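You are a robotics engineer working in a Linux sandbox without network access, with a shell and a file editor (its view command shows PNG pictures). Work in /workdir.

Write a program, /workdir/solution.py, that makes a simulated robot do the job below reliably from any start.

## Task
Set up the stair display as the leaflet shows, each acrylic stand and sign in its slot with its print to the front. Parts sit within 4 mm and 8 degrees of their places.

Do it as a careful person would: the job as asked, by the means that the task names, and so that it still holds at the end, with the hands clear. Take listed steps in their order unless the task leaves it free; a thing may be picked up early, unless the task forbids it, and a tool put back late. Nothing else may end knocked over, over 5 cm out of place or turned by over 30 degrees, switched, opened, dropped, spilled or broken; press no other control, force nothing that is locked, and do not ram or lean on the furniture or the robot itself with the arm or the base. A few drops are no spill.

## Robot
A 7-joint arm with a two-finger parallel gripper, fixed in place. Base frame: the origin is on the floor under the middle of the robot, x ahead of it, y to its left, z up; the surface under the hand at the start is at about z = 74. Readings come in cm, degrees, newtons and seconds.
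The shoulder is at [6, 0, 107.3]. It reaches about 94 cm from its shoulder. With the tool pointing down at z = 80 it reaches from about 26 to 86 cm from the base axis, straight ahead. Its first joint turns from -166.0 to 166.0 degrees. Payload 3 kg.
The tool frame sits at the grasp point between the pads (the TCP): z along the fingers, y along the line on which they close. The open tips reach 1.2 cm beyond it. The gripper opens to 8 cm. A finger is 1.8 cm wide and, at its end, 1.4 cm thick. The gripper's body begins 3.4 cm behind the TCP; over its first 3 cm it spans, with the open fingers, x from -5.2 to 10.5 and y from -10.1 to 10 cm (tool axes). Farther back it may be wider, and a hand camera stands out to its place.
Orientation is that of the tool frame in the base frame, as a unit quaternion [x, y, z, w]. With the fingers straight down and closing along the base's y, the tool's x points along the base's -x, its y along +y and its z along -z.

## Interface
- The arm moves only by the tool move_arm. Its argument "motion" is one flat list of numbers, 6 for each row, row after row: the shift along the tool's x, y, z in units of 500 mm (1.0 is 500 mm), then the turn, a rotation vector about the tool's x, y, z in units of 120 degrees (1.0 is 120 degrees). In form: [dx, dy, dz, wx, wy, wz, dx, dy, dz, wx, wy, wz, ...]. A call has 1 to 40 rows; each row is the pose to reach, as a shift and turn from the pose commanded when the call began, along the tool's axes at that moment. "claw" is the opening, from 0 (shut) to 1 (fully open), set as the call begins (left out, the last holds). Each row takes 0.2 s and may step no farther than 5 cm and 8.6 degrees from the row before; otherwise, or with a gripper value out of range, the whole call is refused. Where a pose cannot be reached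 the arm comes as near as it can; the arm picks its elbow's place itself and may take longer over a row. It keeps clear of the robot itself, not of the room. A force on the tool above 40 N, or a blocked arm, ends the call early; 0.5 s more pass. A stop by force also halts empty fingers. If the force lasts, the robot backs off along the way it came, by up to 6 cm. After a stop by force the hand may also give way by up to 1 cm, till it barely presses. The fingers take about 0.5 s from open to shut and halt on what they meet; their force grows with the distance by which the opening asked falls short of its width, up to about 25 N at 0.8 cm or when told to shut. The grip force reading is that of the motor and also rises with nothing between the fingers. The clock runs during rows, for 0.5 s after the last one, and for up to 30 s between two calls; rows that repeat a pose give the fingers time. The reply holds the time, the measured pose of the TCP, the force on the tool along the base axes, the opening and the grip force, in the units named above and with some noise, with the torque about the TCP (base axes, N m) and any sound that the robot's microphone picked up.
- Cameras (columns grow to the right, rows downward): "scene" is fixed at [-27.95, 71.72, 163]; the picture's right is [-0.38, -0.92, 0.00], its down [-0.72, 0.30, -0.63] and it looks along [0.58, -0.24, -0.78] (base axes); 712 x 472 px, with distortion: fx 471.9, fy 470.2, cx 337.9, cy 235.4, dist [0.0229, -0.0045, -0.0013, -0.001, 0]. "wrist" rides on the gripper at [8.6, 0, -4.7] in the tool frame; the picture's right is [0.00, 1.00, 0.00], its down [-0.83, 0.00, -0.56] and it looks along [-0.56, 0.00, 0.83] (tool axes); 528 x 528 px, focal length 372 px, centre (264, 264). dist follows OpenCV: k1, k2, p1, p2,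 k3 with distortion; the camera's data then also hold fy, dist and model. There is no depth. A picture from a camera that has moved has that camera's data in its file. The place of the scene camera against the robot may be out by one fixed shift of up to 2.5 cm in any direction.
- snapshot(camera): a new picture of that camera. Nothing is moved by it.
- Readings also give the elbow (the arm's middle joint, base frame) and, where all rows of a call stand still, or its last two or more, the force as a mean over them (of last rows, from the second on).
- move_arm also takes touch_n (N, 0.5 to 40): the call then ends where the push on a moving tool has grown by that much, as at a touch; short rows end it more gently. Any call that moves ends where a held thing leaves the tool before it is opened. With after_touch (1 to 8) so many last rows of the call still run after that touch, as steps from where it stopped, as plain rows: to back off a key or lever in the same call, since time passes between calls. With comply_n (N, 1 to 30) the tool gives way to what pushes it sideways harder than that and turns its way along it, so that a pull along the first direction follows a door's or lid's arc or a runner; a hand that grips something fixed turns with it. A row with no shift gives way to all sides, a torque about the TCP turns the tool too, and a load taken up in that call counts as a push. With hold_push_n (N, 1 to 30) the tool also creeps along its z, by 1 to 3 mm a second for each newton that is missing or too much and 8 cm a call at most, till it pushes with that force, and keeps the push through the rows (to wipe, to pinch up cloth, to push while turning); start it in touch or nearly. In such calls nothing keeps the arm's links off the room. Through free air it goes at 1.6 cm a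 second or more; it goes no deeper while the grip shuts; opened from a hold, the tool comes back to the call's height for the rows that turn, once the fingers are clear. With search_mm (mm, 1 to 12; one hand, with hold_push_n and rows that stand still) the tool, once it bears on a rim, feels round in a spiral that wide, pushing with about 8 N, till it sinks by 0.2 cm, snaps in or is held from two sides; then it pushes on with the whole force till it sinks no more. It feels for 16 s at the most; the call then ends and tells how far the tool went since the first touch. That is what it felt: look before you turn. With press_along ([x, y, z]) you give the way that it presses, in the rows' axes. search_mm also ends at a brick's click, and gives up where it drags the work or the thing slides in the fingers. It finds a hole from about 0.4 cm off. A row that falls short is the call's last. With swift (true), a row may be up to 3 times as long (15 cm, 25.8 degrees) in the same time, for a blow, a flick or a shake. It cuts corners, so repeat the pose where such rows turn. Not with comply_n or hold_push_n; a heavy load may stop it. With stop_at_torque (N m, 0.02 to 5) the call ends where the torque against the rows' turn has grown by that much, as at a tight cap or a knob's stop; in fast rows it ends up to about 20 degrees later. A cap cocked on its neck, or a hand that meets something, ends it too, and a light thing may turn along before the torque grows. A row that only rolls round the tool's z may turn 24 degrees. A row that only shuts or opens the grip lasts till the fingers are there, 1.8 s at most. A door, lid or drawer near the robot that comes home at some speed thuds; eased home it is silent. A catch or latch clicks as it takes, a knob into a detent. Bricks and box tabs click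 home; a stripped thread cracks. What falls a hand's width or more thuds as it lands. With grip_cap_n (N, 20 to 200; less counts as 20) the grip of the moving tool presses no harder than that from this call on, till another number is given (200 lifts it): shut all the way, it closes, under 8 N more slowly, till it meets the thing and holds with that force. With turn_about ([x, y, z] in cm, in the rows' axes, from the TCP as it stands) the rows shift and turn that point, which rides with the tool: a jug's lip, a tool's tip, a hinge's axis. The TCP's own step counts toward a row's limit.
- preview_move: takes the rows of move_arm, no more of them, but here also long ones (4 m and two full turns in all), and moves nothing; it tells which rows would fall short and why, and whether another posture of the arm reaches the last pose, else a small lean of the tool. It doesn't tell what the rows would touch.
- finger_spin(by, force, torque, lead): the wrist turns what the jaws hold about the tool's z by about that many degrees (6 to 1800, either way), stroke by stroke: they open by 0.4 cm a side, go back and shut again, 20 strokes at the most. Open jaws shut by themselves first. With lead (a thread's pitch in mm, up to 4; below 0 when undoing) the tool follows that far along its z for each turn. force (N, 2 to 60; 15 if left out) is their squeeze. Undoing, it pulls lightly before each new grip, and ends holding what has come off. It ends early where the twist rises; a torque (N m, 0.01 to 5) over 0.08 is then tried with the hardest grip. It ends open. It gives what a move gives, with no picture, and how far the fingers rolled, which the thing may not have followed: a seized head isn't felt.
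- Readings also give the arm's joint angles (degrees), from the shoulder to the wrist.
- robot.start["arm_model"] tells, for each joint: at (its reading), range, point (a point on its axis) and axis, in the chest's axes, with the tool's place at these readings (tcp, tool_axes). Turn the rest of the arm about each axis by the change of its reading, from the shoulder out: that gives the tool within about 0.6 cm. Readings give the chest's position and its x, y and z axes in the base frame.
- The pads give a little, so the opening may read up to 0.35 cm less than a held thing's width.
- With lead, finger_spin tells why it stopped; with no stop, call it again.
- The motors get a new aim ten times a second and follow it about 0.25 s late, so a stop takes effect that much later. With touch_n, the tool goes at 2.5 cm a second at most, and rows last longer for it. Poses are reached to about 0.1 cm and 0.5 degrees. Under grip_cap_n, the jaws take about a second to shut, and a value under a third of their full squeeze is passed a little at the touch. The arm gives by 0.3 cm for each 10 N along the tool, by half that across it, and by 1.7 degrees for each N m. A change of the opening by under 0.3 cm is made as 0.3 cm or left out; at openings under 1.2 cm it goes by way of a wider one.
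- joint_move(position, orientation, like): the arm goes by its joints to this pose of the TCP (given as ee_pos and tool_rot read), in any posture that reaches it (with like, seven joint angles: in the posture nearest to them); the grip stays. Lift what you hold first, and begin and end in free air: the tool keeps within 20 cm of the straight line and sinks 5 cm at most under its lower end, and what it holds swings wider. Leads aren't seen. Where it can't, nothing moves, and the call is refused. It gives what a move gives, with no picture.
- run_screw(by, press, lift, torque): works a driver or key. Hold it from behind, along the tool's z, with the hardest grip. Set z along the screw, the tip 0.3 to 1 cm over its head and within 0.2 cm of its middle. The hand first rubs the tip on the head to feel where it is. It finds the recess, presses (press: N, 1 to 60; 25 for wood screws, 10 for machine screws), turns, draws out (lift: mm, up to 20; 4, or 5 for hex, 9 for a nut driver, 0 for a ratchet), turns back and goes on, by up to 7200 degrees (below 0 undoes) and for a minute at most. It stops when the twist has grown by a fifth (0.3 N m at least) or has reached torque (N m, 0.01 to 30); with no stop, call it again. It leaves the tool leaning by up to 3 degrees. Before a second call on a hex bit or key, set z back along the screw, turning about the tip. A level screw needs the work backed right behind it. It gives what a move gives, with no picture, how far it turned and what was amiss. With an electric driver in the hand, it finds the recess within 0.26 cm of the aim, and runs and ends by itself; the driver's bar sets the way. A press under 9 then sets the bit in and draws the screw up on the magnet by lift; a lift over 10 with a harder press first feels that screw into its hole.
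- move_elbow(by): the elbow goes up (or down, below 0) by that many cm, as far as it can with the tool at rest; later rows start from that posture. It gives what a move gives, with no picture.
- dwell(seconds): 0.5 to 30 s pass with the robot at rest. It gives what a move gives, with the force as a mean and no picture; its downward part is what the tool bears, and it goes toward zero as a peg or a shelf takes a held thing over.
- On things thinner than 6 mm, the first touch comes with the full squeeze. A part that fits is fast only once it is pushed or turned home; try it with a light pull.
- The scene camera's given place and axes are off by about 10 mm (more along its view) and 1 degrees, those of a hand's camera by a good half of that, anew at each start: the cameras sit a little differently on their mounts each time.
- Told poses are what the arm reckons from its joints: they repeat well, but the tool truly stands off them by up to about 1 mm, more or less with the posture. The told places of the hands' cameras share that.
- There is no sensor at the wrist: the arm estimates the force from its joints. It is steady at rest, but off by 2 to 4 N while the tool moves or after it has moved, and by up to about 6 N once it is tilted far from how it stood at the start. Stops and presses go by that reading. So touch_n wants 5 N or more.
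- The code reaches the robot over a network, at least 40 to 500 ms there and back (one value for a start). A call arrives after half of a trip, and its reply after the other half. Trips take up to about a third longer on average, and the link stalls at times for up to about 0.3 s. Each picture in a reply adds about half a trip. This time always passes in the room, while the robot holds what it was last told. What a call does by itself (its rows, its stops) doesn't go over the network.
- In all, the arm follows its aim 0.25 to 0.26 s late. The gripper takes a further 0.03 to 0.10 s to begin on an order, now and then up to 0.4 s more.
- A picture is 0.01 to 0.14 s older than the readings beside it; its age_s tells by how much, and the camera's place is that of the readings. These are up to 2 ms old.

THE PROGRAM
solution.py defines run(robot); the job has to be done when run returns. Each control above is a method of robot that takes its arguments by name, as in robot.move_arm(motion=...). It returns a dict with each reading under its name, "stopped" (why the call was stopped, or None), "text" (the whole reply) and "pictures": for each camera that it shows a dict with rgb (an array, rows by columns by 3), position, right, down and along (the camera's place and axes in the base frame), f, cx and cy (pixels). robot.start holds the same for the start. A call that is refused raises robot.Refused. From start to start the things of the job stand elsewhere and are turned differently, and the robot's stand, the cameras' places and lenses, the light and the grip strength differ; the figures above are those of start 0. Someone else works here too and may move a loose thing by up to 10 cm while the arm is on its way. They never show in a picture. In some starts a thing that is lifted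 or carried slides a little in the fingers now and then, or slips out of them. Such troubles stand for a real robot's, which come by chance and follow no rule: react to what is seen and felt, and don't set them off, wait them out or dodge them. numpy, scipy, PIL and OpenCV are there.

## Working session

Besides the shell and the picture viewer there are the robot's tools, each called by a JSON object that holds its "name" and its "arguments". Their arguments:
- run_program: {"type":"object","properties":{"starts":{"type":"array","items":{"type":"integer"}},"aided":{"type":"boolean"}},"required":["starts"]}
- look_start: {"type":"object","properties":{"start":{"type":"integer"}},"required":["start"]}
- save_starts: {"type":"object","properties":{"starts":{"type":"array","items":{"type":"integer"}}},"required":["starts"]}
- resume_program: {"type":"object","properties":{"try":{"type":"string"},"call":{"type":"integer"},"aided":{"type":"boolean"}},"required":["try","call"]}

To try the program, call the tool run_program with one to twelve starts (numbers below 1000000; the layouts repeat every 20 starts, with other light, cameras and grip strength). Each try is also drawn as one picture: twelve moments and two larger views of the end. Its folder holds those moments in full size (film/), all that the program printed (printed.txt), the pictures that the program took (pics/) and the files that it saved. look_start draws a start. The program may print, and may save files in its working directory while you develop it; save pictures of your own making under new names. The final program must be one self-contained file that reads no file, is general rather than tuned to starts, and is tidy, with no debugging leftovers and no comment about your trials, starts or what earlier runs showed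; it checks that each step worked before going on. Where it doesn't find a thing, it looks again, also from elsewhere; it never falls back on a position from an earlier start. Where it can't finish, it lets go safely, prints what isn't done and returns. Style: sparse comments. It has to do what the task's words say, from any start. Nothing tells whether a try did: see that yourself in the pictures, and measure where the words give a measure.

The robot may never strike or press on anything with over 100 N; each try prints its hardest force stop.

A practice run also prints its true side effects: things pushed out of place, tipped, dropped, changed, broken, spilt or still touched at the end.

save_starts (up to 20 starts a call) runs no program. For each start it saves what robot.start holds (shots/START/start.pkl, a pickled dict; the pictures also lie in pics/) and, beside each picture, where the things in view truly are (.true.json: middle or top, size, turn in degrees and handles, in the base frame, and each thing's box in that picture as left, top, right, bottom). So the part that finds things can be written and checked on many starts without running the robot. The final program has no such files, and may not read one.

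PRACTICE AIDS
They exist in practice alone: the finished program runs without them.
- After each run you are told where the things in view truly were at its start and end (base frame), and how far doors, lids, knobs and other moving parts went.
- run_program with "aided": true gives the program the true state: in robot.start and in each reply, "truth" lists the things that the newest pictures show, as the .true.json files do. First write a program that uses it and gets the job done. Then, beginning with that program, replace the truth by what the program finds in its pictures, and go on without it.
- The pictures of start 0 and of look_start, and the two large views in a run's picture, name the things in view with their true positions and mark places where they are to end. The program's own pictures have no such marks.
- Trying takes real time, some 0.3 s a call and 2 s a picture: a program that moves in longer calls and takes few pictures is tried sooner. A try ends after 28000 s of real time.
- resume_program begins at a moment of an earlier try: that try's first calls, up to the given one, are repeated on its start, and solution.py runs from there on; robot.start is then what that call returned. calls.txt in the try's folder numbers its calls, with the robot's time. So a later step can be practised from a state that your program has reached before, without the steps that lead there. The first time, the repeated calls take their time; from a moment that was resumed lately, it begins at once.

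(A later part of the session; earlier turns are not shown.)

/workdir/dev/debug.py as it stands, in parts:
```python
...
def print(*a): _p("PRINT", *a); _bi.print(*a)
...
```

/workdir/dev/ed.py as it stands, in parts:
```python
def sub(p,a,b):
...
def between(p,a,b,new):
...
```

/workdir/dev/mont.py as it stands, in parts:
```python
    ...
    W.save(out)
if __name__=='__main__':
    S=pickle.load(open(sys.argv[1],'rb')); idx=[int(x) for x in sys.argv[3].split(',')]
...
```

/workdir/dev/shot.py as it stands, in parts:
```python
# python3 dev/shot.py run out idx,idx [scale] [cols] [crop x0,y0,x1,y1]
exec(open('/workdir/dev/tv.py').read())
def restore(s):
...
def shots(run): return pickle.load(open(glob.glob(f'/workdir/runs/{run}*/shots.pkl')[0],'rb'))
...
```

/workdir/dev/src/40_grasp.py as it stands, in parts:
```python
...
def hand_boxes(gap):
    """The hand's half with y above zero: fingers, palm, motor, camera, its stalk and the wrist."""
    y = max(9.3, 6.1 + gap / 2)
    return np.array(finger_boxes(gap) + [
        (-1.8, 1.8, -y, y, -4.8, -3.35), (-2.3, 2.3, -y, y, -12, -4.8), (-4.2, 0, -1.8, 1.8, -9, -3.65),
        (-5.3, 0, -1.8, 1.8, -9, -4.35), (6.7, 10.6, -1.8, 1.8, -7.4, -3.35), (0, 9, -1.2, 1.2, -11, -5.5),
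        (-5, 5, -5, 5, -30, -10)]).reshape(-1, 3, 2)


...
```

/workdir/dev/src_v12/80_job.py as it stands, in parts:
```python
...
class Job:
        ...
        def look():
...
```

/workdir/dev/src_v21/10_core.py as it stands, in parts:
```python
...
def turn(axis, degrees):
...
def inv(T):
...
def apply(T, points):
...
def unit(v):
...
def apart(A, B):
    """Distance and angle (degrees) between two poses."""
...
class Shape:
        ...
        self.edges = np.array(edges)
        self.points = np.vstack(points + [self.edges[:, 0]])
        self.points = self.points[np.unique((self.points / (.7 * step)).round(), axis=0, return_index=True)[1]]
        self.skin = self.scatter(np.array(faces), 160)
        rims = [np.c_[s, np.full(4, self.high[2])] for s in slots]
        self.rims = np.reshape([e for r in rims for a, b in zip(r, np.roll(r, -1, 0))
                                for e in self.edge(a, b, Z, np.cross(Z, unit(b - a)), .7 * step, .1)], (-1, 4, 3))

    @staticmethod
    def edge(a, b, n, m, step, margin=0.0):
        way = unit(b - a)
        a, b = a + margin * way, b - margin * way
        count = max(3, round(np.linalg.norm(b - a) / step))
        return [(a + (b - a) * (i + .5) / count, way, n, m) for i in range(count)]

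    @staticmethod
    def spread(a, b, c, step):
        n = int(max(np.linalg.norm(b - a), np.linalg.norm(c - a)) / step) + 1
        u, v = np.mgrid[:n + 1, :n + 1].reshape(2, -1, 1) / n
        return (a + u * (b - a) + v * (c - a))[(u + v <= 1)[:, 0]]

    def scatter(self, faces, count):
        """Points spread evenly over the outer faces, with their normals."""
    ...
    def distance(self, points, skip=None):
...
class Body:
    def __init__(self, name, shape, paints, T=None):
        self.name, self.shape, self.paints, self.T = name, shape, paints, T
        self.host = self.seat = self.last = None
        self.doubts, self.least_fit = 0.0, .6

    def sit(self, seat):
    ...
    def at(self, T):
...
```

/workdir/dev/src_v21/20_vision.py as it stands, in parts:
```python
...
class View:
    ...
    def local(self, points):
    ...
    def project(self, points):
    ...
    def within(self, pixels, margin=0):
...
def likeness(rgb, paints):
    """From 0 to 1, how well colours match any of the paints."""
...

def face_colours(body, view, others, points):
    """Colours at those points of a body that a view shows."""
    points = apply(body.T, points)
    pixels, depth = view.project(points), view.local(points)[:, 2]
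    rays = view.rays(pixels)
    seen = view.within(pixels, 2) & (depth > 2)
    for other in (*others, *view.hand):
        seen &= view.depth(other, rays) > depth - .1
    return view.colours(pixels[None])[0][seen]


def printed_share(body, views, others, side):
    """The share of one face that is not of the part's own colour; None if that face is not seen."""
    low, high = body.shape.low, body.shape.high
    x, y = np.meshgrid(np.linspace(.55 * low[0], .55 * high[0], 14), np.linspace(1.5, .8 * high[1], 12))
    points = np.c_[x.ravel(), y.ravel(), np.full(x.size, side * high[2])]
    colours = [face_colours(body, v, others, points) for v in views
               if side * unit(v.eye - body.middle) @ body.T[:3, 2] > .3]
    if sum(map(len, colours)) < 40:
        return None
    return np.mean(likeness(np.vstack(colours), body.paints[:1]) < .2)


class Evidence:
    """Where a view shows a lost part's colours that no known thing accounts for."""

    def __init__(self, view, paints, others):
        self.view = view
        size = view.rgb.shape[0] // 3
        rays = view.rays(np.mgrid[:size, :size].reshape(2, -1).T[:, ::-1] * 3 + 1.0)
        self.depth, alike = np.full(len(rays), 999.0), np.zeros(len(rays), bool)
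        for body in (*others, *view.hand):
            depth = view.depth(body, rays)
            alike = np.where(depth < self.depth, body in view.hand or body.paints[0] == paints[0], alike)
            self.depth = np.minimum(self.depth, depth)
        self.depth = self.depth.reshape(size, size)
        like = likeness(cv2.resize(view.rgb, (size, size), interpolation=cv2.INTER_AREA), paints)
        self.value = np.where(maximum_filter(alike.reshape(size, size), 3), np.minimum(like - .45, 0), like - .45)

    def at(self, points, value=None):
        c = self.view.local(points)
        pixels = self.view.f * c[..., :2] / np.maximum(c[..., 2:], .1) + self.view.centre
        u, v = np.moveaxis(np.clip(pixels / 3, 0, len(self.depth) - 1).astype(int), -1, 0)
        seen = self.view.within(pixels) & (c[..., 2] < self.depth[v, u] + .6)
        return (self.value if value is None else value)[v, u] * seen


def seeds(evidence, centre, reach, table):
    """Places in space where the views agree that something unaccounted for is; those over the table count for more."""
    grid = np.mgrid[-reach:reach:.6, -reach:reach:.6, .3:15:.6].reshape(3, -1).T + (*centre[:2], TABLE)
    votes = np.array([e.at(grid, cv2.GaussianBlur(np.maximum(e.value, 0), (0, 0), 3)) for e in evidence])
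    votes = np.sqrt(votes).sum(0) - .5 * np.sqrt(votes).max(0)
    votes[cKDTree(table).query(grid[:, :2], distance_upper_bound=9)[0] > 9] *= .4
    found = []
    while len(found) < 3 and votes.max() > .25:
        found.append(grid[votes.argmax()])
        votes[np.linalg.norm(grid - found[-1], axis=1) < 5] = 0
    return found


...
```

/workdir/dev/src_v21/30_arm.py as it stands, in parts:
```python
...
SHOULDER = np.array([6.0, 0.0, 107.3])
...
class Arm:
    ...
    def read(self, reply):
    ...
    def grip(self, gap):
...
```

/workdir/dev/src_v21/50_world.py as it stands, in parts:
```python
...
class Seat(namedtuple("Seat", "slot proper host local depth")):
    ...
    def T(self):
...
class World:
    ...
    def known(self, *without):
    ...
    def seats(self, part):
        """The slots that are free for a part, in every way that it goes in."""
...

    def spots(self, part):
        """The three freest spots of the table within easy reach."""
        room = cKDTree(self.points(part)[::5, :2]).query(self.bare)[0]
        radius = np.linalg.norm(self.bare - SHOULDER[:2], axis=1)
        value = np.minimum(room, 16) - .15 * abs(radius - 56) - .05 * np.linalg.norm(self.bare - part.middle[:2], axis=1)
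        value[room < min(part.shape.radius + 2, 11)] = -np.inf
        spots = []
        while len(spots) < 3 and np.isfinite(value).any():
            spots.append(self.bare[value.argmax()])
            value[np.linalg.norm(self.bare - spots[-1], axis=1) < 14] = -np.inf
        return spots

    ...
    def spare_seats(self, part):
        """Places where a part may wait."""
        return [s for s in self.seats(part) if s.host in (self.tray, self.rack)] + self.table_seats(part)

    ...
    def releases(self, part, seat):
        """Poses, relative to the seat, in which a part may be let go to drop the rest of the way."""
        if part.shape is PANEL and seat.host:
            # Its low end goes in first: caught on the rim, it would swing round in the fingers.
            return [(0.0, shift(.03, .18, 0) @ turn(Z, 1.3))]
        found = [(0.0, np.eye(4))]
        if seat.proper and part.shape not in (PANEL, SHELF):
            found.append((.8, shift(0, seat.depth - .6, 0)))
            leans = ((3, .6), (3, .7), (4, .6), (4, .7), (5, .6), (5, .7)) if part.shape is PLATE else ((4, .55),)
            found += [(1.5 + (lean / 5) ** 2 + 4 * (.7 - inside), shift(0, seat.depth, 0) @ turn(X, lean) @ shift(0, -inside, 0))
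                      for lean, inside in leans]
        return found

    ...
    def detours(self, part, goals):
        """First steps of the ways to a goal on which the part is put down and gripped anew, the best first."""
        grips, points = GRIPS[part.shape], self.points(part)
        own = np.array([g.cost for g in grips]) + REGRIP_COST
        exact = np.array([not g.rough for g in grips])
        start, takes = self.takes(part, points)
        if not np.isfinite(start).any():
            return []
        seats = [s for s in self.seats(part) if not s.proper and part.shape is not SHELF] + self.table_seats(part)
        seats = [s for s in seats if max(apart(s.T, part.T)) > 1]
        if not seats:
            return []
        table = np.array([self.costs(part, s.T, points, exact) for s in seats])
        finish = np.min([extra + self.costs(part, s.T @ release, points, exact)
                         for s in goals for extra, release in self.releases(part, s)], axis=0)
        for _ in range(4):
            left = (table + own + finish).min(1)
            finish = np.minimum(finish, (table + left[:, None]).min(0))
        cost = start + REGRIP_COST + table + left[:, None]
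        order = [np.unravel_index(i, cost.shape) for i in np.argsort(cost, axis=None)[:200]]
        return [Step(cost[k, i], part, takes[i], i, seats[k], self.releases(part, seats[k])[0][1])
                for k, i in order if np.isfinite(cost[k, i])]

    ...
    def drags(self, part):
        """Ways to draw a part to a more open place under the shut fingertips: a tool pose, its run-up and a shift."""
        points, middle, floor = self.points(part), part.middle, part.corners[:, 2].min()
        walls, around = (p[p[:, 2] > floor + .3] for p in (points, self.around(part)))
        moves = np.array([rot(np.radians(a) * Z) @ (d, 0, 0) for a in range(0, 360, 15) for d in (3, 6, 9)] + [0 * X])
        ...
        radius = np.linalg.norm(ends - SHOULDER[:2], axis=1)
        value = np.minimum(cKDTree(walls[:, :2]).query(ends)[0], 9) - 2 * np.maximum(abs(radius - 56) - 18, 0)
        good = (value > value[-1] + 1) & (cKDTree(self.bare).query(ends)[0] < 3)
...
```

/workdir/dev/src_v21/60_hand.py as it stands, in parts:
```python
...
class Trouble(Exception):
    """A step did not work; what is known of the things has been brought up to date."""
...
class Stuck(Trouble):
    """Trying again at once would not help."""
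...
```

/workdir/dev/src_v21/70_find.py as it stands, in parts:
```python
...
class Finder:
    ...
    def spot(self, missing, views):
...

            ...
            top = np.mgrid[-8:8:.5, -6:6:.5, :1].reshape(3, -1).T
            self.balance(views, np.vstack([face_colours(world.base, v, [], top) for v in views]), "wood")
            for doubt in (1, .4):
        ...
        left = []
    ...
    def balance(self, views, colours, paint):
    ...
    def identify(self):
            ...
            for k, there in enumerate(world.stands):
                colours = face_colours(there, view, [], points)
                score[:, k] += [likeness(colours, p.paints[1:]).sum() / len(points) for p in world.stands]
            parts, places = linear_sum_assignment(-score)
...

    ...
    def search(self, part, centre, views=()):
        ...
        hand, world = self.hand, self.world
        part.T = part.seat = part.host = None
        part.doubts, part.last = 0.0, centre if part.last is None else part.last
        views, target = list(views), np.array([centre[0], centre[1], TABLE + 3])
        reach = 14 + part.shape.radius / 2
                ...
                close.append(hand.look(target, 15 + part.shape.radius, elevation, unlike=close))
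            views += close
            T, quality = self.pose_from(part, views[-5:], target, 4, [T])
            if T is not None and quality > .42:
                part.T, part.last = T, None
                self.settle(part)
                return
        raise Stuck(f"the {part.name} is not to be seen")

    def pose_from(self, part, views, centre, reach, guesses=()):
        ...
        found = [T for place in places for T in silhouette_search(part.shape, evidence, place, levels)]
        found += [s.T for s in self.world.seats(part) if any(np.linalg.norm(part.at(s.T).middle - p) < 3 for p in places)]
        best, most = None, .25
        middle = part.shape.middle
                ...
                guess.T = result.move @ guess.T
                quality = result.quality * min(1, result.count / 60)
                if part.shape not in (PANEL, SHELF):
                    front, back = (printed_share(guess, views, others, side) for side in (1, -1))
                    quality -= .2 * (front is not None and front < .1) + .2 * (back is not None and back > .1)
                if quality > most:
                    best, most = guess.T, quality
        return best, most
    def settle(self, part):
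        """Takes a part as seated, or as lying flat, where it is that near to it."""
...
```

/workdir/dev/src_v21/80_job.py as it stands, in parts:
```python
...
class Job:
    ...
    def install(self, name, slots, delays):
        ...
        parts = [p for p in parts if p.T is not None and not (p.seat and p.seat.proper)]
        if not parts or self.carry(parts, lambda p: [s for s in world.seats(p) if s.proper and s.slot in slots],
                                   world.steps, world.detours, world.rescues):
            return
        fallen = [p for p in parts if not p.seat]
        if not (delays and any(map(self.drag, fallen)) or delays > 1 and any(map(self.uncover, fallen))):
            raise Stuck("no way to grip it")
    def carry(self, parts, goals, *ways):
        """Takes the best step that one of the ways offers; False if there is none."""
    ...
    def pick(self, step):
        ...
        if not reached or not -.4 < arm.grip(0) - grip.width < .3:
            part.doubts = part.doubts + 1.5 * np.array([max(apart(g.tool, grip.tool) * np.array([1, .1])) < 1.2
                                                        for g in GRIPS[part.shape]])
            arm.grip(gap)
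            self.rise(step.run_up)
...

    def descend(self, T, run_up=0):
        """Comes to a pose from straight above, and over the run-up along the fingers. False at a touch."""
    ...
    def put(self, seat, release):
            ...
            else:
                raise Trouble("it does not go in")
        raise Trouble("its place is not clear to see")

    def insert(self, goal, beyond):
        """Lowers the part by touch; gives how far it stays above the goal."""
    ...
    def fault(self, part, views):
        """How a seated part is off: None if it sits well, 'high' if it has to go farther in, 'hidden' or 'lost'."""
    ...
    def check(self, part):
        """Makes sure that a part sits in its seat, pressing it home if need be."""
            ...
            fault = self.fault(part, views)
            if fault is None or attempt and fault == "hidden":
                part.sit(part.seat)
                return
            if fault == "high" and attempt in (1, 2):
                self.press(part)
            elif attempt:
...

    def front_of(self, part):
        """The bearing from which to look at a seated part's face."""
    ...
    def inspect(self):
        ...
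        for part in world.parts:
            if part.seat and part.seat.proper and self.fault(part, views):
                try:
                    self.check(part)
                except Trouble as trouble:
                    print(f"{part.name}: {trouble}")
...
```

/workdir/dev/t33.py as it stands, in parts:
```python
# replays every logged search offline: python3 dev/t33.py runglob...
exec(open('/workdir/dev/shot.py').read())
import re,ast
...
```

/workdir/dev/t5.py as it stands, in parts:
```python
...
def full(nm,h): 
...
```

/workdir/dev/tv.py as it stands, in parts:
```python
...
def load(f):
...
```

```bash
cd /workdir; python3 - <<'EOF'
import sys; sys.path.insert(0,'/workdir/dev')
from ed import *
sub('src/40_grasp.py',"    y = max(9.3, 6.1 + gap / 2)\n","")
sub('src/40_grasp.py',"(-1.8, 1.8, -y, y, -4.8, -3.35), (-2.3, 2.3, -y, y, -12, -4.8)","(-1.8, 1.8, -9.6, 9.6, -4.8, -3.35), (-2.3, 2.3, -10, 10, -12, -4.8)")
sub('src/50_world.py',"leans = ((3, .6), (3, .7), (4, .6), (4, .7), (5, .6), (5, .7)) if","leans = ((4, .7), (5, .7), (6, .6), (6, .7), (7, .6)) if")
sub('src/50_world.py',"query(ends)[0], 9) - 2","query(ends)[0], 12) - 2")

between('src/20_vision.py','def face_colours','class Evidence','''def face_colours(body, view, others, points):
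    """Colours at points of a body, and which of them a view shows."""
    points = apply(body.T, points)
    pixels, depth = view.project(points), view.local(points)[:, 2]
    rays = view.rays(pixels)
    seen = view.within(pixels, 2) & (depth > 2)
    for other in (*others, *view.hand):
        seen &= view.depth(other, rays) > depth - .1
    return view.colours(pixels[None])[0], seen


def print_side(body, views, others):
    """Above zero if the print is on the face that the body's pose says, below if on the other; zero if no view tells."""
    if body.shape in (PANEL, SHELF):
        return 1.0
    low, high, total = body.shape.low, body.shape.high, 0.0
    x, y = np.mgrid[.6 * low[0]:.6 * high[0]:.07, 1.5:min(.9 * high[1], 4.5):.07]
    for view in views:
        way = view.eye - body.middle
        pixels_per_cm = view.f * (way @ body.T[:3, 2]) / (way @ way)
        points = np.c_[x.ravel(), y.ravel(), np.full(x.size, np.sign(pixels_per_cm) * high[2])]
        colours, seen = face_colours(body, view, others, points)
        seen = cv2.erode(np.uint8(seen).reshape(x.shape), np.ones((9, 9)), borderValue=0) > 0
        if abs(pixels_per_cm) > 5 and seen.mean() > .3:
            # A bare back takes on the tint of its surroundings, but only a print has fine detail.
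            log = np.log(colours + 12).reshape(*x.shape, 3)
            detail = abs(cv2.GaussianBlur(log, (0, 0), 1) - cv2.GaussianBlur(log, (0, 0), 3)).max(2)
            total += pixels_per_cm * seen.mean() * np.clip(np.mean(detail[seen] > .03) - .13, -.1, .1)
    return total


''')
sub('src/20_vision.py','''    votes[cKDTree(table).query(grid[:, :2], distance_upper_bound=9)[0] > 9] *= .4
    found = []
    while len(found) < 3 and votes.max() > .25:''','''    votes *= (votes > .25) * np.where(cKDTree(table).query(grid[:, :2], distance_upper_bound=9)[0] > 9, .4, 1)
    found = []
    while len(found) < 3 and votes.any():''')
sub('src/70_find.py','''            self.balance(views, np.vstack([face_colours(world.base, v, [], top) for v in views]), "wood")''',
'''            samples = [face_colours(world.base, v, [], top) for v in views]
            self.balance(views, np.vstack([colours[seen] for colours, seen in samples]), "wood")''')
sub('src/70_find.py','''                colours = face_colours(there, view, [], points)
                score[:, k] += [likeness(colours, p.paints[1:]).sum() / len(points) for p in world.stands]''',
'''                colours, seen = face_colours(there, view, [], points)
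                score[:, k] += [(likeness(colours, p.paints[1:]) * seen).mean() for p in world.stands]''')
EOF
cat > dev/t34.py <<'EOF'
# print_side on logged pictures of seated parts: should never be below zero
exec(open('/workdir/dev/shot.py').read())
from multiprocessing import Pool
def one(f):
    S=pickle.load(open(f,'rb')); out=[]
    for i,s in enumerate(S):
        if i<12: continue
        v,w=restore(s)
        for p in w.stands+[w.plate]:
            if p.T is None: continue
            r=print_side(p,[v],w.known(p))
            if r: out.append((round(r,2),f.split('/')[-2],i+1,p.name,round(unit(v.eye-p.middle)@p.T[:3,2],2),p.seat and p.seat.slot, s['held']==w.bodies.index(p)))
    return out
if __name__=='__main__':
    fs=sorted(glob.glob('/workdir/runs/02*/shots.pkl')+glob.glob('/workdir/runs/01[2-9]*/shots.pkl'))
    with Pool(2) as P: R=sum(P.map(one,fs),[])
    print(len(fs),len(R)); [print(*r) for r in sorted(R) if r[0]<.08]
EOF
time python3 dev/t34.py; cat dev/t33.py
```

```text
52 3972
-2.13 027_start730 70 cat -0.79 None True
-2.12 024_start81 35 bird -1.0 None True
-1.63 027_start730 93 cat 1.0 ('shelf', 1, 0) False
-1.61 024_start81 36 bird -1.0 None False
-0.88 027_start730 72 cat -0.51 ('shelf', 1, 0) False
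-0.87 027_start730 69 cat -0.5 ('tray', 2) False
-0.86 027_start730 105 cat 0.79 ('shelf', 1, 0) False
-0.65 024_start81 48 cat -0.51 None False
-0.57 027_start730 96 cat 0.83 ('shelf', 1, 0) False
-0.5 024_start81 22 cat -0.5 None False
-0.46 027_start730 114 cat 0.65 ('shelf', 1, 0) False
-0.35 027_start730 83 cat 0.54 ('shelf', 1, 0) False
-0.34 018_start71 55 cloud 0.82 ('shelf', 2, 0) False
-0.29 018_start71 54 cloud 0.85 ('shelf', 2, 0) False
-0.2 017_start41 59 cat 0.1 ('shelf', 1, 0) False
-0.13 024_start81 20 cat -0.51 None False
-0.1 018_start71 56 cloud 0.85 ('shelf', 2, 0) False
-0.07 026_start703 65 bear 0.32 None True
-0.06 017_start41 63 bear 0.1 ('shelf', 1, 2) False
-0.04 017_start619 60 bear 0.17 ('shelf', 1, 2) False
-0.02 026_start701 65 bear 0.15 ('shelf', 1, 2) False
0.05 018_start72 18 bear -0.51 ('tray', 0) False
0.06 026_start712 50 fish 0.27 ('shelf', 2, 2) False
# replays every logged search offline: python3 dev/t33.py runglob...
exec(open('/workdir/dev/shot.py').read())
import re,ast
def bare_of(S):
    k=[j for j,s in enumerate(S) if s['poses'][0] is not None][0]
    V=[restore(dict(s,mount=S[-1]['mount'],balance=S[-1]['balance']))[0] for s in S[:k]]; w0=restore(S[k+6])[1]
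    chart=Chart(V,TABLE,(-95,-95),(100,95))
    ground = np.maximum(cv2.blur(chart.of("table"), (5, 5)), maximum_filter(1 - chart.free_of(w0.known()), 9))
    inner = cv2.erode(ground, cv2.getStructuringElement(cv2.MORPH_ELLIPSE, (29, 29)))
    return chart.low + 2 * np.argwhere(inner[::4, ::4] > .4)
for d in sorted(sum([glob.glob('/workdir/runs/'+a+'*') for a in sys.argv[1:]],[])):
    L=open(d+'/log.txt').read().split('\n'); S=None
    for j,l in enumerate(L):
        m=re.search(r'p(\d+)\] SEARCH (.*?) \[(.*?)\]',l)
        if not m or not ('slipped' in L[j-1] or 'let go' in L[j-1]): continue
        f=next((x for x in L[j:] if 'found '+m[2] in x),None)
        t=f and re.search(r"'centre': (\[.*?\])",f)
        if not t: continue
        if S is None: S=pickle.load(open(d+'/shots.pkl','rb')); bare=bare_of(S)
        i=int(m[1]); V=[restore(s)[0] for s in S[i:i+3]]; w=restore(S[i+2])[1]; w.bare=bare
        part=[p for p in w.parts if p.name==m[2] and p.T is None][0]; c=np.array([float(x) for x in m[3].split()]); t0=time.time()
        T,q=Finder(None,w).pose_from(part,V,c,14+part.shape.radius/2)
        print(d[-12:],m[2],i,None if T is None else (apply(T,part.shape.middle)-ast.literal_eval(t[1])).round(1),round(q,2),round(time.time()-t0,1),flush=True)
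real	1m14.006s
user	2m22.969s
sys	0m1.263s
```

```bash
cd /workdir; python3 dev/shot.py 024_start81 a1 20,22,35,36 .7 4;  python3 dev/shot.py 018_start71 a2 53,54,55,56 .7 4; python3 -c "
import cv2,numpy as np
cv2.imwrite('v/a.png',np.vstack([cv2.imread('v/a1.png'),cv2.imread('v/a2.png')]))"
```

```text
(no output)
```

View /workdir/v/a.png

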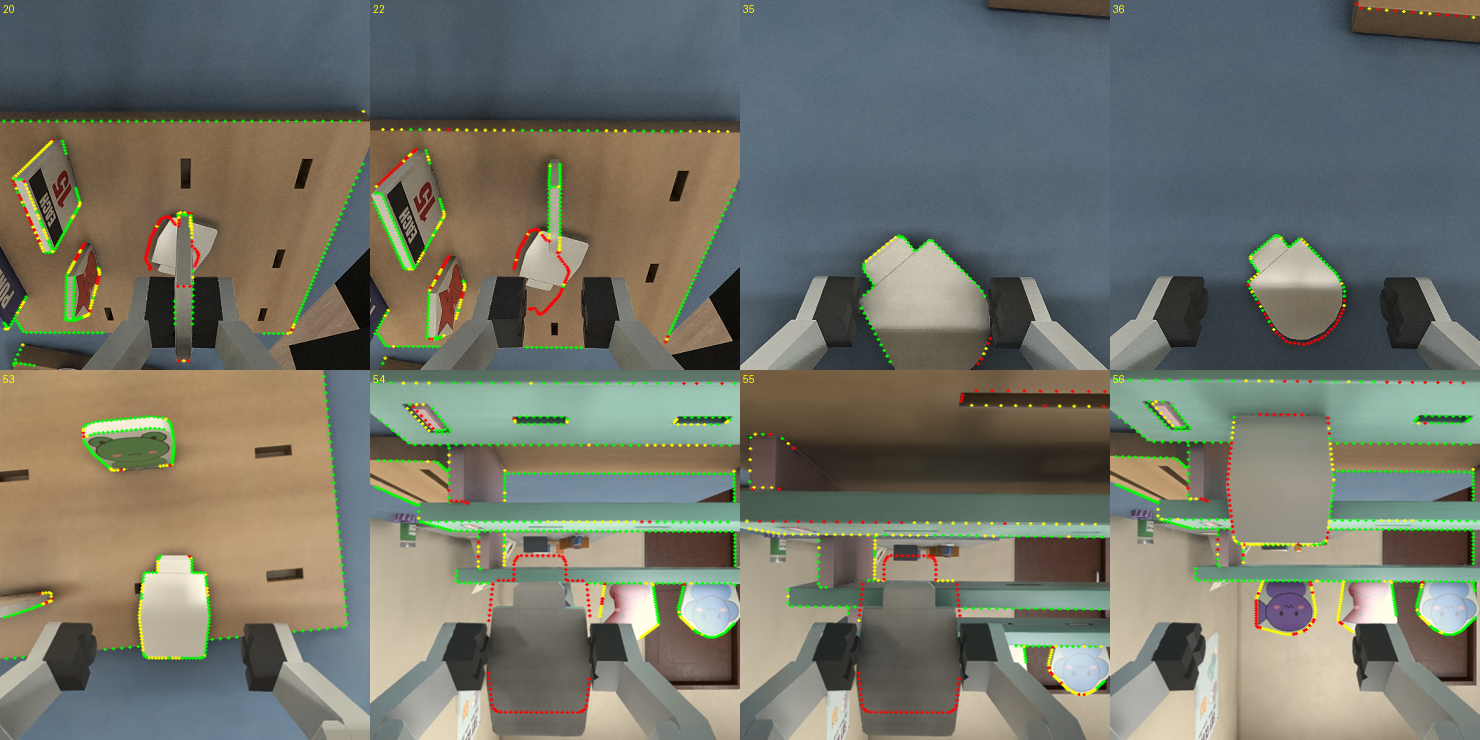

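```bash
cd /workdir; cat > dev/t35.py <<'EOF'
exec(open('/workdir/dev/shot.py').read())
from multiprocessing import Pool
def one(f):
    S=pickle.load(open(f,'rb')); out=[]
    for i,s in enumerate(S):
        if i<12: continue
        view,w=restore(s)
        for body in w.stands+[w.plate]:
            if body.T is None or not view.within(view.project(body.middle),-60): continue
            low, high = body.shape.low, body.shape.high
            x, y = np.mgrid[.6 * low[0]:.6 * high[0]:.07, 1.5:min(.9 * high[1], 4.5):.07]
            way = view.eye - body.middle; c=unit(way)@body.T[:3,2]
            points = np.c_[x.ravel(), y.ravel(), np.full(x.size, np.sign(c) * high[2])]
            colours, seen = face_colours(body, view, w.known(body), points)
            if abs(c)<.3 or seen.mean()<.3: continue
            run=f.split('/')[-2]
            if run=='027_start730' and body.name=='cat' and i>66: c=-c
            out.append(dict(run=run,i=i+1,name=body.name,c=c,d=np.linalg.norm(way),rgb=np.float16(colours.reshape(*x.shape,3)),seen=seen.reshape(x.shape),seat=bool(body.seat)))
    return out
if __name__=='__main__':
    fs=sorted(glob.glob('/workdir/runs/02*/shots.pkl')+glob.glob('/workdir/runs/01[2-9]*/shots.pkl'))
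    with Pool(2) as P: R=sum(P.map(one,fs),[])
    pickle.dump(R,open('/tmp/patches.pkl','wb')); print(len(R))
EOF
python3 dev/t35.py; cat > /tmp/m.py <<'EOF'
import pickle,numpy as np,cv2
R0=[r for r in pickle.load(open('/tmp/patches.pkl','rb')) if abs(r['c'])>.35 and abs(r['c'])*372/r['d']>5]
def measure(rgb,seen,s,k,pc):
    log=cv2.GaussianBlur(np.log(np.float32(rgb).mean(2)+20),(0,0),s)
    d=cv2.morphologyEx(log,cv2.MORPH_BLACKHAT,np.ones((k,k)))
    ok=cv2.erode(np.uint8(seen),np.ones((9,9),np.uint8),borderValue=0)>0
    if ok.mean()<.4: return None
    return np.percentile(d[ok],pc)
for s,k,pc in ((.8,7,97),(.8,9,97),(1.2,9,97),(1.2,9,99),(1.2,9,94),(1,9,97)):
    for r in R0: r['m']=measure(r['rgb'],r['seen'],s,k,pc)
    R=[r for r in R0 if r['m'] is not None]
    f=[r['m'] for r in R if r['c']>0]; b=[r['m'] for r in R if r['c']<0]
    print(s,k,pc,len(f),len(b),np.percentile(f,[0,.2,1,10]).round(3),np.percentile(b,[50,95,98,100]).round(3))
B=sorted([r for r in R if r['c']<0],key=lambda r:-r['m'])[:24]; F=sorted([r for r in R if r['c']>0],key=lambda r:r['m'])[:24]
ims=[cv2.resize(np.uint8(np.clip(np.float32(r['rgb']),0,255)),(100,100)) for r in B+F]
for im,r in zip(ims,B+F): cv2.putText(im,f"{r['m']:.3f}",(2,12),0,.4,(255,0,0))
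cv2.imwrite('/workdir/v/patches.png',np.vstack([np.hstack(ims[i:i+12]) for i in range(0,48,12)])[:,:,::-1])
EOF
python3 /tmp/m.py
```

```text
4459
0.8 7 97 2851 360 [0.036 0.049 0.075 0.114] [0.01  0.023 0.028 0.054]
0.8 9 97 2851 360 [0.039 0.059 0.08  0.119] [0.013 0.027 0.032 0.073]
1.2 9 97 2851 360 [0.027 0.049 0.064 0.092] [0.009 0.021 0.026 0.065]
1.2 9 99 2851 360 [0.041 0.061 0.085 0.127] [0.012 0.026 0.034 0.089]
1.2 9 94 2851 360 [0.019 0.036 0.044 0.069] [0.007 0.017 0.019 0.051]
1 9 97 2851 360 [0.033 0.054 0.073 0.104] [0.011 0.023 0.029 0.067]
```

View /workdir/v/patches.png

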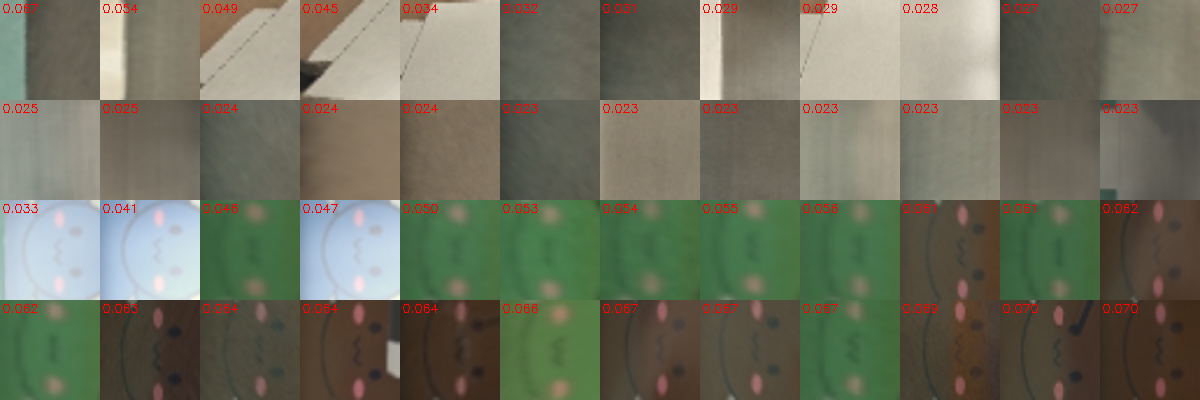

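```bash
cd /workdir; cat > /tmp/m.py <<'EOF'
import pickle,numpy as np,cv2
R0=[r for r in pickle.load(open('/tmp/patches.pkl','rb')) if abs(r['c'])>.35 and abs(r['c'])*372/r['d']>5]
def measure(rgb,seen,s,k,pc):
    log=cv2.GaussianBlur(np.log(np.float32(rgb)+20),(0,0),s)
    d=cv2.morphologyEx(np.dstack([log.mean(2),log[...,1]-log[...,0]]),cv2.MORPH_BLACKHAT,np.ones((k,k))).max(2)
    ok=cv2.erode(np.uint8(seen),np.ones((7,7),np.uint8),borderValue=0)>0
    if ok.mean()<.45: return None
    return np.percentile(d[ok],pc)
for s,k,pc in ((1,9,97),(1,11,97),(1,11,98),(.8,9,98),(1,9,95),(1,9,98)):
    for r in R0: r['m']=measure(r['rgb'],r['seen'],s,k,pc)
    R=[r for r in R0 if r['m'] is not None]
    f=[r['m'] for r in R if r['c']>0]; b=[r['m'] for r in R if r['c']<0]
    print(s,k,pc,len(f),len(b),np.percentile(f,[0,.2,1,10]).round(3),np.percentile(b,[50,95,98,100]).round(3))
print([(r['name'],round(r['m'],3)) for r in R if r['name']=='name plate' and r['c']<0][:30])
EOF
python3 /tmp/m.py
```

```text
1 9 97 2877 361 [0.068 0.083 0.097 0.151] [0.016 0.027 0.033 0.081]
1 11 97 2877 361 [0.076 0.092 0.109 0.165] [0.029 0.044 0.053 0.101]
1 11 98 2877 361 [0.085 0.103 0.122 0.194] [0.039 0.06  0.069 0.116]
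0.8 9 98 2877 361 [0.084 0.099 0.127 0.191] [0.023 0.035 0.045 0.102]
1 9 95 2877 361 [0.055 0.07  0.082 0.123] [0.012 0.022 0.027 0.065]
1 9 98 2877 361 [0.072 0.092 0.115 0.174] [0.022 0.033 0.039 0.098]
[]
```

```bash
cd /workdir; echo "print(np.percentile([r['m'] for r in R if r['name']=='name plate'],[0,1,50]))" >> /tmp/m.py; python3 /tmp/m.py | tail -1; python3 - <<'EOF'
import sys; sys.path.insert(0,'/workdir/dev')
from ed import *
between('src/20_vision.py','def print_side','class Evidence','''def print_side(body, views, others):
    """Votes of the views: up to 1 each if the print is on the face that the body's pose says, down to -1 if not."""
    if body.shape in (PANEL, SHELF):
        return 9.0
    low, high, votes = body.shape.low, body.shape.high, 0.0
    x, y = np.mgrid[.6 * low[0]:.6 * high[0]:.07, 1.5:min(.9 * high[1], 4.5):.07]
    for view in views:
        way = view.eye - body.middle
        facing = unit(way) @ body.T[:3, 2]
        points = np.c_[x.ravel(), y.ravel(), np.full(x.size, np.sign(facing) * high[2])]
        colours, seen = face_colours(body, view, others, points)
        seen = cv2.erode(np.uint8(seen).reshape(x.shape), np.ones((7, 7)), borderValue=0) > 0
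        if abs(facing) > max(.35, 5 * np.linalg.norm(way) / view.f) and seen.mean() > .45:
            # A bare back mirrors its surroundings, but only a print has small dark or red marks.
            log = cv2.GaussianBlur(np.log(colours + 20).reshape(*x.shape, 3), (0, 0), 1)
            marks = cv2.morphologyEx(np.dstack([log.mean(2), log[..., 1] - log[..., 0]]), cv2.MORPH_BLACKHAT, np.ones((9, 9)))
            strength = np.percentile(marks.max(2)[seen], 97) / (.11 if body.shape is PLATE else .052)
            votes += np.sign(facing) * np.clip(2.5 * (strength - 1), -1, 1)
    return votes


''')
sub('src/70_find.py','''                quality = result.quality * min(1, result.count / 60)
                if part.shape not in (PANEL, SHELF):
                    front, back = (printed_share(guess, views, others, side) for side in (1, -1))
                    quality -= .2 * (front is not None and front < .1) + .2 * (back is not None and back > .1)
                if quality > most:
''','''                quality = result.quality * min(1, result.count / 60)
                if quality > most and print_side(guess, views, others) > -.3:
''')
sub('src/70_find.py','''        found += [s.T for s in self.world.seats(part) if any(np.linalg.norm(part.at(s.T).middle - p) < 3 for p in places)]
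''','''        found += [s.T for s in self.world.seats(part)[::2]
                  if part.shape.distance(apply(inv(s.T), np.array([centre, *places]))).min() < 2]
''')
sub('src/70_find.py','''        part.doubts, part.last = 0.0, centre if part.last is None else part.last
''','''        part.last = centre if part.last is None else part.last
''')
sub('src/70_find.py','''            views += close
            T, quality = self.pose_from(part, views[-5:], target, 4, [T])
            if T is not None and quality > .42:
                part.T, part.last = T, None
                self.settle(part)
                return
        raise Stuck(f"the {part.name} is not to be seen")
''','''            views += self.see_faces(part.at(T), close, world.known())
            T, quality = self.pose_from(part, views[-5:], target, 4, [T])
            if T is not None and quality > .42:
                part.T, part.last, part.least_fit = T, None, min(part.least_fit, .75 * quality)
                self.settle(part)
                return
        raise Stuck(f"the {part.name} is not to be seen")

    def see_faces(self, body, views, others):
        """The views, and as many more of a body's faces as it takes to tell which of them has the print."""
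        views = list(views)
        for normal in sorted((body.T[:3, 2], -body.T[:3, 2]), key=lambda n: n @ (body.middle - SHOULDER)) * 2:
            if abs(print_side(body, views, others)) < 1.2 and normal[2] > -.3:
                elevation = np.clip(np.degrees(np.arcsin(np.clip(normal[2], -1, 1))), 35, 60) + 10 * (len(views) % 2)
                bearing = np.degrees(np.arctan2(-normal[1], -normal[0]))
                views.append(self.hand.look(body.middle, 17 + body.shape.radius, elevation, bearing))
        return views
''')
sub('src/80_job.py','''            if fault is None or attempt and fault == "hidden":
                part.sit(part.seat)
                return
''','''            if fault is None or attempt and fault == "hidden":
                part.sit(part.seat)
                self.check_print(part, views)
                return
''')
sub('src/80_job.py','''    def front_of(self, part):''','''    def check_print(self, part, views):
        others = self.world.known(part)
        if print_side(part, views, others) < 0 and print_side(part, self.finder.see_faces(part, views, others), others) < -1:
            turned = part.T @ turn(Y, 180)
            part.sit(min(self.world.seats(part), key=lambda s: sum(apart(s.T, turned))))
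            raise Trouble("its print is on the other side")

    def front_of(self, part):''')
sub('src/80_job.py','''            if part.seat and part.seat.proper and self.fault(part, views):
                try:
                    self.check(part)
''','''            if part.seat and part.seat.proper:
                try:
                    if self.fault(part, views):
                        self.check(part)
                    else:
                        self.check_print(part, views)
''')
sub('src/80_job.py','''            part.doubts = part.doubts + 1.5 * np.array([max(apart(g.tool, grip.tool) * np.array([1, .1])) < 1.2
                                                        for g in GRIPS[part.shape]])
''','''            self.doubt(part, grip)
''')
sub('src/80_job.py','''        part.seat = part.host = None
        part.doubts = 0.0
''','''        part.seat = part.host = None
''')
sub('src/80_job.py','''    def descend(self''','''    @staticmethod
    def doubt(part, grip):
        """Makes a grip that has failed, and those like it, less welcome; after a few failures they are barred."""
        alike = np.array([max(apart(g.tool, grip.tool) * np.array([1, .1])) < 1.2 for g in GRIPS[part.shape]])
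        part.doubts = part.doubts + np.where(alike, np.where(part.doubts > 4, np.inf, 1.5), 0)

    def descend(self''')
sub('src/80_job.py','''            else:
                raise Trouble("it does not go in")''','''            else:
                self.doubt(part, hand.grip)
                raise Trouble("it does not go in")''')
sub('src/50_world.py','''    def spots(self, part):''','''    def covered(self, part, T):
        """Whether another part lies loose over the place that a part takes up at pose T."""
        for other in self.parts:
            if other is not part and other.T is not None and not other.seat:
                under = apply(other.T, other.shape.points) - np.arange(.4, 14, .4)[:, None, None] * Z
                under = apply(inv(T), under.reshape(-1, 3))
                under = under[((under > part.shape.low) & (under < part.shape.high)).all(1)]
                if (part.shape.distance(under) < 0).any():
                    return True
        return False

    def open_seats(self, part):
        return [s for s in self.seats(part) if not self.covered(part, s.T)]

    def spots(self, part):''')
sub('src/50_world.py','''return [s for s in self.seats(part) if s.host in (self.tray, self.rack)]''','''return [s for s in self.open_seats(part) if s.host in (self.tray, self.rack)]''')
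sub('src/50_world.py','''seats = [s for s in self.seats(part) if not s.proper and''','''seats = [s for s in self.open_seats(part) if not s.proper and''')
sub('src/50_world.py','''        if not np.isfinite(start).any():
            return []''','''        if not goals or not np.isfinite(start).any():
            return []''')
sub('src/80_job.py','''        if not parts or self.carry(parts, lambda p: [s for s in world.seats(p) if s.proper and s.slot in slots],
                                   world.steps, world.detours, world.rescues):
            return
        fallen = [p for p in parts if not p.seat]
        if not (delays''','''        fallen = [p for p in parts if p.fallen and not p.seat]

        def goals(part):
            return [s for s in world.open_seats(part) if s.proper and s.slot in slots]

        if not parts or any(self.carry(some, goals, world.steps, world.detours, world.rescues)
                            for some in (fallen, [p for p in parts if p not in fallen])):
            return
        if not (delays''')
sub('src/10_core.py','''        self.doubts, self.least_fit = 0.0, .6''','''        self.doubts, self.least_fit, self.fallen = 0.0, .6, False''')
sub('src/70_find.py','''        part.last = centre if part.last is None else part.last
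''','''        part.fallen, part.last = True, centre if part.last is None else part.last
''')
EOF
grep -n "seats(part)\[::2\]" -B3 -A12 dev/src/70_find.py; O=cloud,star,fish,cat,rabbit,bear,frog,bird,price; python3 dev/t8.py $O $(seq 600 609) > /tmp/t8_a.txt &  python3 dev/t8.py $O $(seq 610 619) > /tmp/t8_b.txt; wait; cat /tmp/t8_a.txt /tmp/t8_b.txt | grep -v cloud; python3 dev/t8.py $O 605 | tail -1
```

```text
[0.51643085 0.52253564 0.68496397]
241-        places = seeds(evidence, centre, reach, self.world.bare)
242-        levels = np.array([TABLE] + [b.corners[:, 2].max() for b in others if b.shape in (BASE, TRAY, SHELF)])
243-        found = [T for place in places for T in silhouette_search(part.shape, evidence, place, levels)]
244:        found += [s.T for s in self.world.seats(part)[::2]
245-                  if part.shape.distance(apply(inv(s.T), np.array([centre, *places]))).min() < 2]
246-        best, most = None, .25
247-        middle = part.shape.middle
248-        for T in [*guesses, *found]:
249-            for flip in (0, 180):
250-                guess = part.at(T @ shift(*middle) @ turn(Y, flip) @ shift(*-middle))
251-                result = fit([guess], views, others, upright_frame(guess), np.r_[.3, .3, .3, np.ones(3) * 20 / part.shape.radius])
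252-                guess.T = result.move @ guess.T
253-                quality = result.quality * min(1, result.count / 60)
254-                if quality > most and print_side(guess, views, others) > -.3:
255-                    best, most = guess.T, quality
256-        return best, most
600 9.1 0.4 13.1* 0.9 0.1 2.7 0.1 0.0 0.1 0.0 1.7 1.9 2.7 2.1 2.0 2.5 6.7
601 9.3 0.6 2.7 0.1 0.1 0.5 0.0 0.2 0.2 1.6 1.9 3.0 2.4 2.6 3.3 6.7
602 9.2 0.0 0.1 0.1 0.1 4.6 0.0 0.2 0.1 1.4 1.9 2.5 2.9 2.3 2.6 7.1
603 7.4 1.1 4.3 0.1 0.1 0.5 0.0 0.0 0.0 1.4 1.9 2.5 1.9 1.7 2.5 11.7
604 9.0 0.5 13.3* 0.0 0.1 0.1 1.0 0.0 0.3 0.2 1.7 1.9 2.5 2.8 2.4 2.5 6.7
605 7.9 0.0 0.1 0.1 0.1 0.1 0.0 0.1 0.0 1.7 1.9 2.5 2.5 2.0 2.5 6.8
606 8.7 0.4 1.7 0.1 0.5 1.3 0.0 0.1 0.0 1.4 1.9 2.5 2.9 2.2 2.7 7.2
607 6.8 0.4 1.6 0.1 0.1 0.6 0.0 0.0 0.0 1.7 1.9 2.5 1.8 1.6 2.5 7.4
608 6.7 0.0 0.2 0.1 0.1 0.1 0.0 0.1 0.0 1.4 1.9 2.6 2.6 2.8 2.7 6.7
609 8.2 0.4 1.6 0.1 0.2 0.7 0.0 0.2 0.1 1.4 1.9 2.5 3.0 5.5 2.9 7.5
610 8.8 0.0 0.3 0.1 0.1 0.5 0.0 0.2 0.0 1.4 1.9 2.5 2.5 2.0 2.5 6.7
611 8.5 0.1 1.2 0.1 0.1 0.1 0.0 0.0 0.0 1.7 1.9 2.5 1.7 1.5 2.5 7.9
612 8.5 0.1 0.5 0.1 0.1 0.7 0.0 0.2 0.1 1.4 1.9 2.5 3.1 5.5 2.9 7.6
613 8.4 0.0 0.3 0.1 0.1 0.1 0.1 0.3 0.2 1.4 1.9 2.6 3.0 5.5 2.8 7.2
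614 8.3 0.0 0.2 0.1 0.1 0.1 0.0 0.1 0.0 1.7 1.9 2.5 2.2 2.0 2.5 6.7
615 8.0 0.0 0.0 0.1 0.1 0.2 0.2 0.3 0.3 1.7 1.9 2.6 3.2 2.8 2.7 6.7
616 8.1 1.5 3.5 0.1 0.8 1.2 0.1 0.3 0.1 1.5 1.9 2.6 4.5 4.1 4.2 6.7
617 7.8 0.0 0.2 0.1 0.1 0.1 0.1 0.3 0.1 1.7 1.9 2.6 4.4 4.0 3.9 6.7
618 7.5 0.1 11.1* 0.0 0.1 0.2 0.7 0.0 0.0 0.0 1.7 1.9 2.5 1.7 1.6 2.5 7.0
619 6.4 0.0 0.7 0.1 0.9 0.1 0.3 0.2 0.2 1.7 1.9 2.5 6.5 2.6 3.6 7.4
name p c6.8 w0.5 tcp[0. 4. 0.] tilt0/7 front rel0.8/7
```

```bash
cd /workdir; for d in runs/0[12]*; do if grep -q "found name" $d/log.txt 2>/dev/null; then echo "== $d"; awk '/found name/{f=1} f' $d/log.txt | grep -E "found name|STEP name|PRINT|insert" | sed 's/  */ /g; s/.name.: .name plate., //; s/.size.: [^]]*], //' | cut -c1-170 | head -14; fi; done | head -90
```

```text
== runs/012_start8
[343 560s p81] found name plate [30.19 46.98 77.81] [-52.8 92.2 -90.9] None [{'centre': [30.6, 46.8, 77.7], 'yaw': -121.0, 'tilt': 11, 'foot_top_z': [75.6, 79.7]}]
[343 560s p81] PRINT name plate: it did not stay in its slot
[343 560s p81] PRINT name plate: no way to grip it
[343 560s p81] PRINT name plate: no way to grip it
[343 560s p81] PRINT name plate: no way to grip it
[343 560s p81] PRINT name plate: no way to grip it
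[343 560s p81] PRINT name plate: no way to grip it
[343 560s p81] PRINT name plate: no way to grip it
[343 560s p81] PRINT name plate: no way to grip it
[343 560s p81] PRINT name plate: no way to grip it
[348 598s p83] PRINT Not in place: name plate
== runs/019_start81
[622 1364s p204] found name plate [59.62 35.32 77.01] [ 87.9 -22.1 -22.1] tray [{'centre': [59.6, 35.4, 77.0], 'yaw': -28.0, 'tilt': 0, 'foot_top_z': [75.0, 79.0]}]
[623 1364s p204] STEP name plate c6.6 w0.5 tcp[0. 4.2 0. ] tilt0/5 -> front True rel0.7/5
[637 1393s p207] insert False left 1.04 of - off [ 0.01 -0.09] [-2.1 0.2 1.5]
[642 1399s p207] insert False left 1.04 of - off [ 0.01 -0.09] [-0.9 0.1 1. ]
[647 1406s p207] insert False left 1.03 of - off [ 0.02 -0.08] [-0.8 -0.1 1.4]
[652 1412s p207] insert False left 1.03 of - off [ 0.02 -0.06] [-1.5 0.3 2. ]
[657 1418s p207] insert False left 1.05 of - off [ 0.02 -0.08] [-0.5 0.1 1.3]
[663 1427s p207] insert False left 0.79 of - off [ 0.08 -0.06] [-0.5 1.3 0.6]
[664 1428s p207] PRINT name plate: it does not go in
[670 1441s p208] insert True left 0.29 of - off [0.02 0.06] [-4.4 -0.3 7.4]
[676 1448s p210] STEP name plate c6.6 w0.5 tcp[0. 4.2 0. ] tilt0/5 -> front True rel0.7/5
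[689 1475s p213] insert True left -0.0 of - off [0.01 0.03] [-0.8 1.5 -0.6]
[698 1495s p216] PRINT Not in place: cat, rabbit, bird
== runs/019_start85
[327 575s p83] found name plate [54.43 36.45 76.23] [ -7.9 -123.6 123.3] None [{'centre': [54.4, 36.5, 76.0], 'yaw': -7.0, 'tilt': 0, 'foot_top_z': [74.0, 78.0]}]
[327 575s p83] PRINT name plate: no way to grip it
[327 575s p83] PRINT name plate: no way to grip it
[327 575s p83] PRINT name plate: no way to grip it
[327 575s p83] PRINT name plate: no way to grip it
[327 575s p83] PRINT name plate: no way to grip it
[327 575s p83] PRINT name plate: no way to grip it
[327 575s p83] PRINT name plate: no way to grip it
[327 575s p83] PRINT name plate: no way to grip it
[327 575s p83] PRINT name plate: no way to grip it
[332 615s p85] PRINT Not in place: name plate
== runs/019_start89
[439 825s p116] found name plate [74.44 -6.58 77.01] [ 70.2 -67.9 -67.8] tray [{'centre': [74.4, -6.5, 77.0], 'yaw': -88.0, 'tilt': 0, 'foot_top_z': [75.0, 79.0]}]
[440 825s p116] STEP name plate c7.3 w0.5 tcp[0. 4.2 0. ] tilt0/5 -> front True rel0.7/5
[454 855s p119] insert False left 0.59 of - off [-0.05 -0.03] [-0.2 1.2 -0.4]
[461 864s p120] insert False left 0.57 of - off [-0. -0.09] [ 0.3 -0.5 0.7]
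[468 873s p121] insert False left 0.56 of - off [-0.01 -0.03] [ 2.8 -0.4 -1.1]
[475 882s p122] insert False left 0.57 of - off [-0.09 -0.09] [ 1.2 -0.7 -1.2]
[482 891s p123] insert False left 0.54 of - off [-0.09 -0.04] [-0.3 0.4 0.5]
[488 899s p124] insert True left -0.01 of - off [0.04 0.01] [2.1 0.8 1. ]
[496 914s p127] PRINT Not in place: cloud, bird
== runs/027_start725
[516 1008s p135] found name plate [54.55 36.68 75.97] [ 89.8 -11.9 -11.5] None [{'centre': [54.5, 36.6, 76.0], 'yaw': -15.0, 'tilt': 0, 'foot_top_z': [74.0, 78.0]}]
[517 1008s p135] STEP name plate c6.7 w0.5 tcp[0. 4.2 0. ] tilt0/5 -> front True rel0.7/5 up0 
[531 1050s p142] found name plate [54.56 36.65 75.98] [ 89.1 -11.7 -11.7] None [{'centre': [54.5, 36.6, 76.0], 'yaw': -15.0, 'tilt': 0, 'foot_top_z': [74.0, 78.0]}]
[544 1078s p145] insert True left 0.02 of - off [-0.05 0.03] [-1.6 0.4 0. ]
[552 1094s p148] PRINT The display is set up.
== runs/027_start731
[391 659s p96] found name plate [75.78 38.45 77.09] [ 85.5 -32.9 -32.9] tray [{'centre': [75.8, 38.5, 77.0], 'yaw': -42.0, 'tilt': 0, 'foot_top_z': [75.0, 79.0]}]
[392 659s p96] STEP name plate c7.8 w0.5 tcp[0. 4.2 0. ] tilt0/5 -> front True rel0.7/5 up0 
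[405 689s p99] insert True left 0.03 of - off [0.01 0. ] [-0.6 -1.2 1.7]
[413 704s p102] PRINT The display is set up.
== runs/027_start733
[535 988s p135] found name plate [65.41 5.22 75.5 ] [ 78.5 -133.4 -45.6] None [{'centre': [65.3, 5.1, 75.3], 'yaw': -119.0, 'tilt': 53, 'foot_top_z': [73.9, 76.7]}]
[535 988s p135] PRINT name plate: no way to grip it
[545 1018s p140] found name plate [65.51 5.17 75.55] [ 76.6 -130.3 -49.4] None [{'centre': [65.3, 5.1, 75.3], 'yaw': -119.0, 'tilt': 53, 'foot_top_z': [73.9, 76.7]}]
[562 1066s p145] found name plate [66.07 4.85 74.25] [ 91.4 -155.1 -0. ] None [{'centre': [66.0, 4.8, 74.2], 'yaw': -119.0, 'tilt': 90, 'foot_top_z': [74.0, 74.5]}]
[572 1094s p150] found name plate [66.06 4.81 74.25] [ 91.4 -155.1 -0. ] None [{'centre': [66.0, 4.8, 74.2], 'yaw': -119.0, 'tilt': 90, 'foot_top_z': [74.0, 74.5]}]
[591 1144s p155] found name plate [71.88 3.33 74.25] [ 91.2 -155.2 -0. ] None [{'centre': [71.8, 3.3, 74.2], 'yaw': -119.0, 'tilt': 90, 'foot_top_z': [74.0, 74.5]}]
[601 1173s p160] found name plate [71.89 3.33 74.25] [ 91.1 -155.2 -0. ] None [{'centre': [71.8, 3.3, 74.2], 'yaw': -119.0, 'tilt': 90, 'foot_top_z': [74.0, 74.5]}]
[602 1173s p160] STEP name plate c41.0 w4.0 tcp[-0.2 2. -1.3] tilt42/48 -> front False rel0.0/0 up0 
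[616 1216s p167] found name plate [71.88 3.34 74.25] [ 91.1 -155.3 -0. ] None [{'centre': [71.8, 3.3, 74.2], 'yaw': -119.0, 'tilt': 90, 'foot_top_z': [74.0, 74.5]}]
[630 1254s p174] found name plate [71.89 3.33 74.25] [ 91.2 -155.2 -0. ] None [{'centre': [71.8, 3.3, 74.2], 'yaw': -119.0, 'tilt': 90, 'foot_top_z': [74.0, 74.5]}]
[636 1270s p175] PRINT name plate: something is in the fingers' way
[646 1299s p180] found name plate [71.89 3.34 74.25] [ 91.1 -155.2 -0. ] None [{'centre': [71.8, 3.3, 74.2], 'yaw': -119.0, 'tilt': 90, 'foot_top_z': [74.0, 74.5]}]
[647 1299s p180] STEP name plate c41.0 w4.0 tcp[-0.2 2. -1.3] tilt42/48 -> front False rel0.0/0 up0 
[653 1321s p181] PRINT name plate: something is in the fingers' way
== runs/027_start734
[345 662s p100] found name plate [ 29.54 -67.29 77. ] [ 32.1 -108.4 -108.6] tray [{'centre': [29.6, -67.4, 77.0], 'yaw': -147.0, 'tilt': 0, 'foot_top_z': [75.0, 79.0]}]
[346 662s p100] STEP name plate c6.6 w0.5 tcp[0. 4.2 0. ] tilt0/5 -> front True rel0.7/5 up0 
[359 693s p103] insert True left 0.02 of - off [ 0.02 -0.02] [-1.6 -0.3 -0.3]
[367 708s p106] PRINT The display is set up.
```

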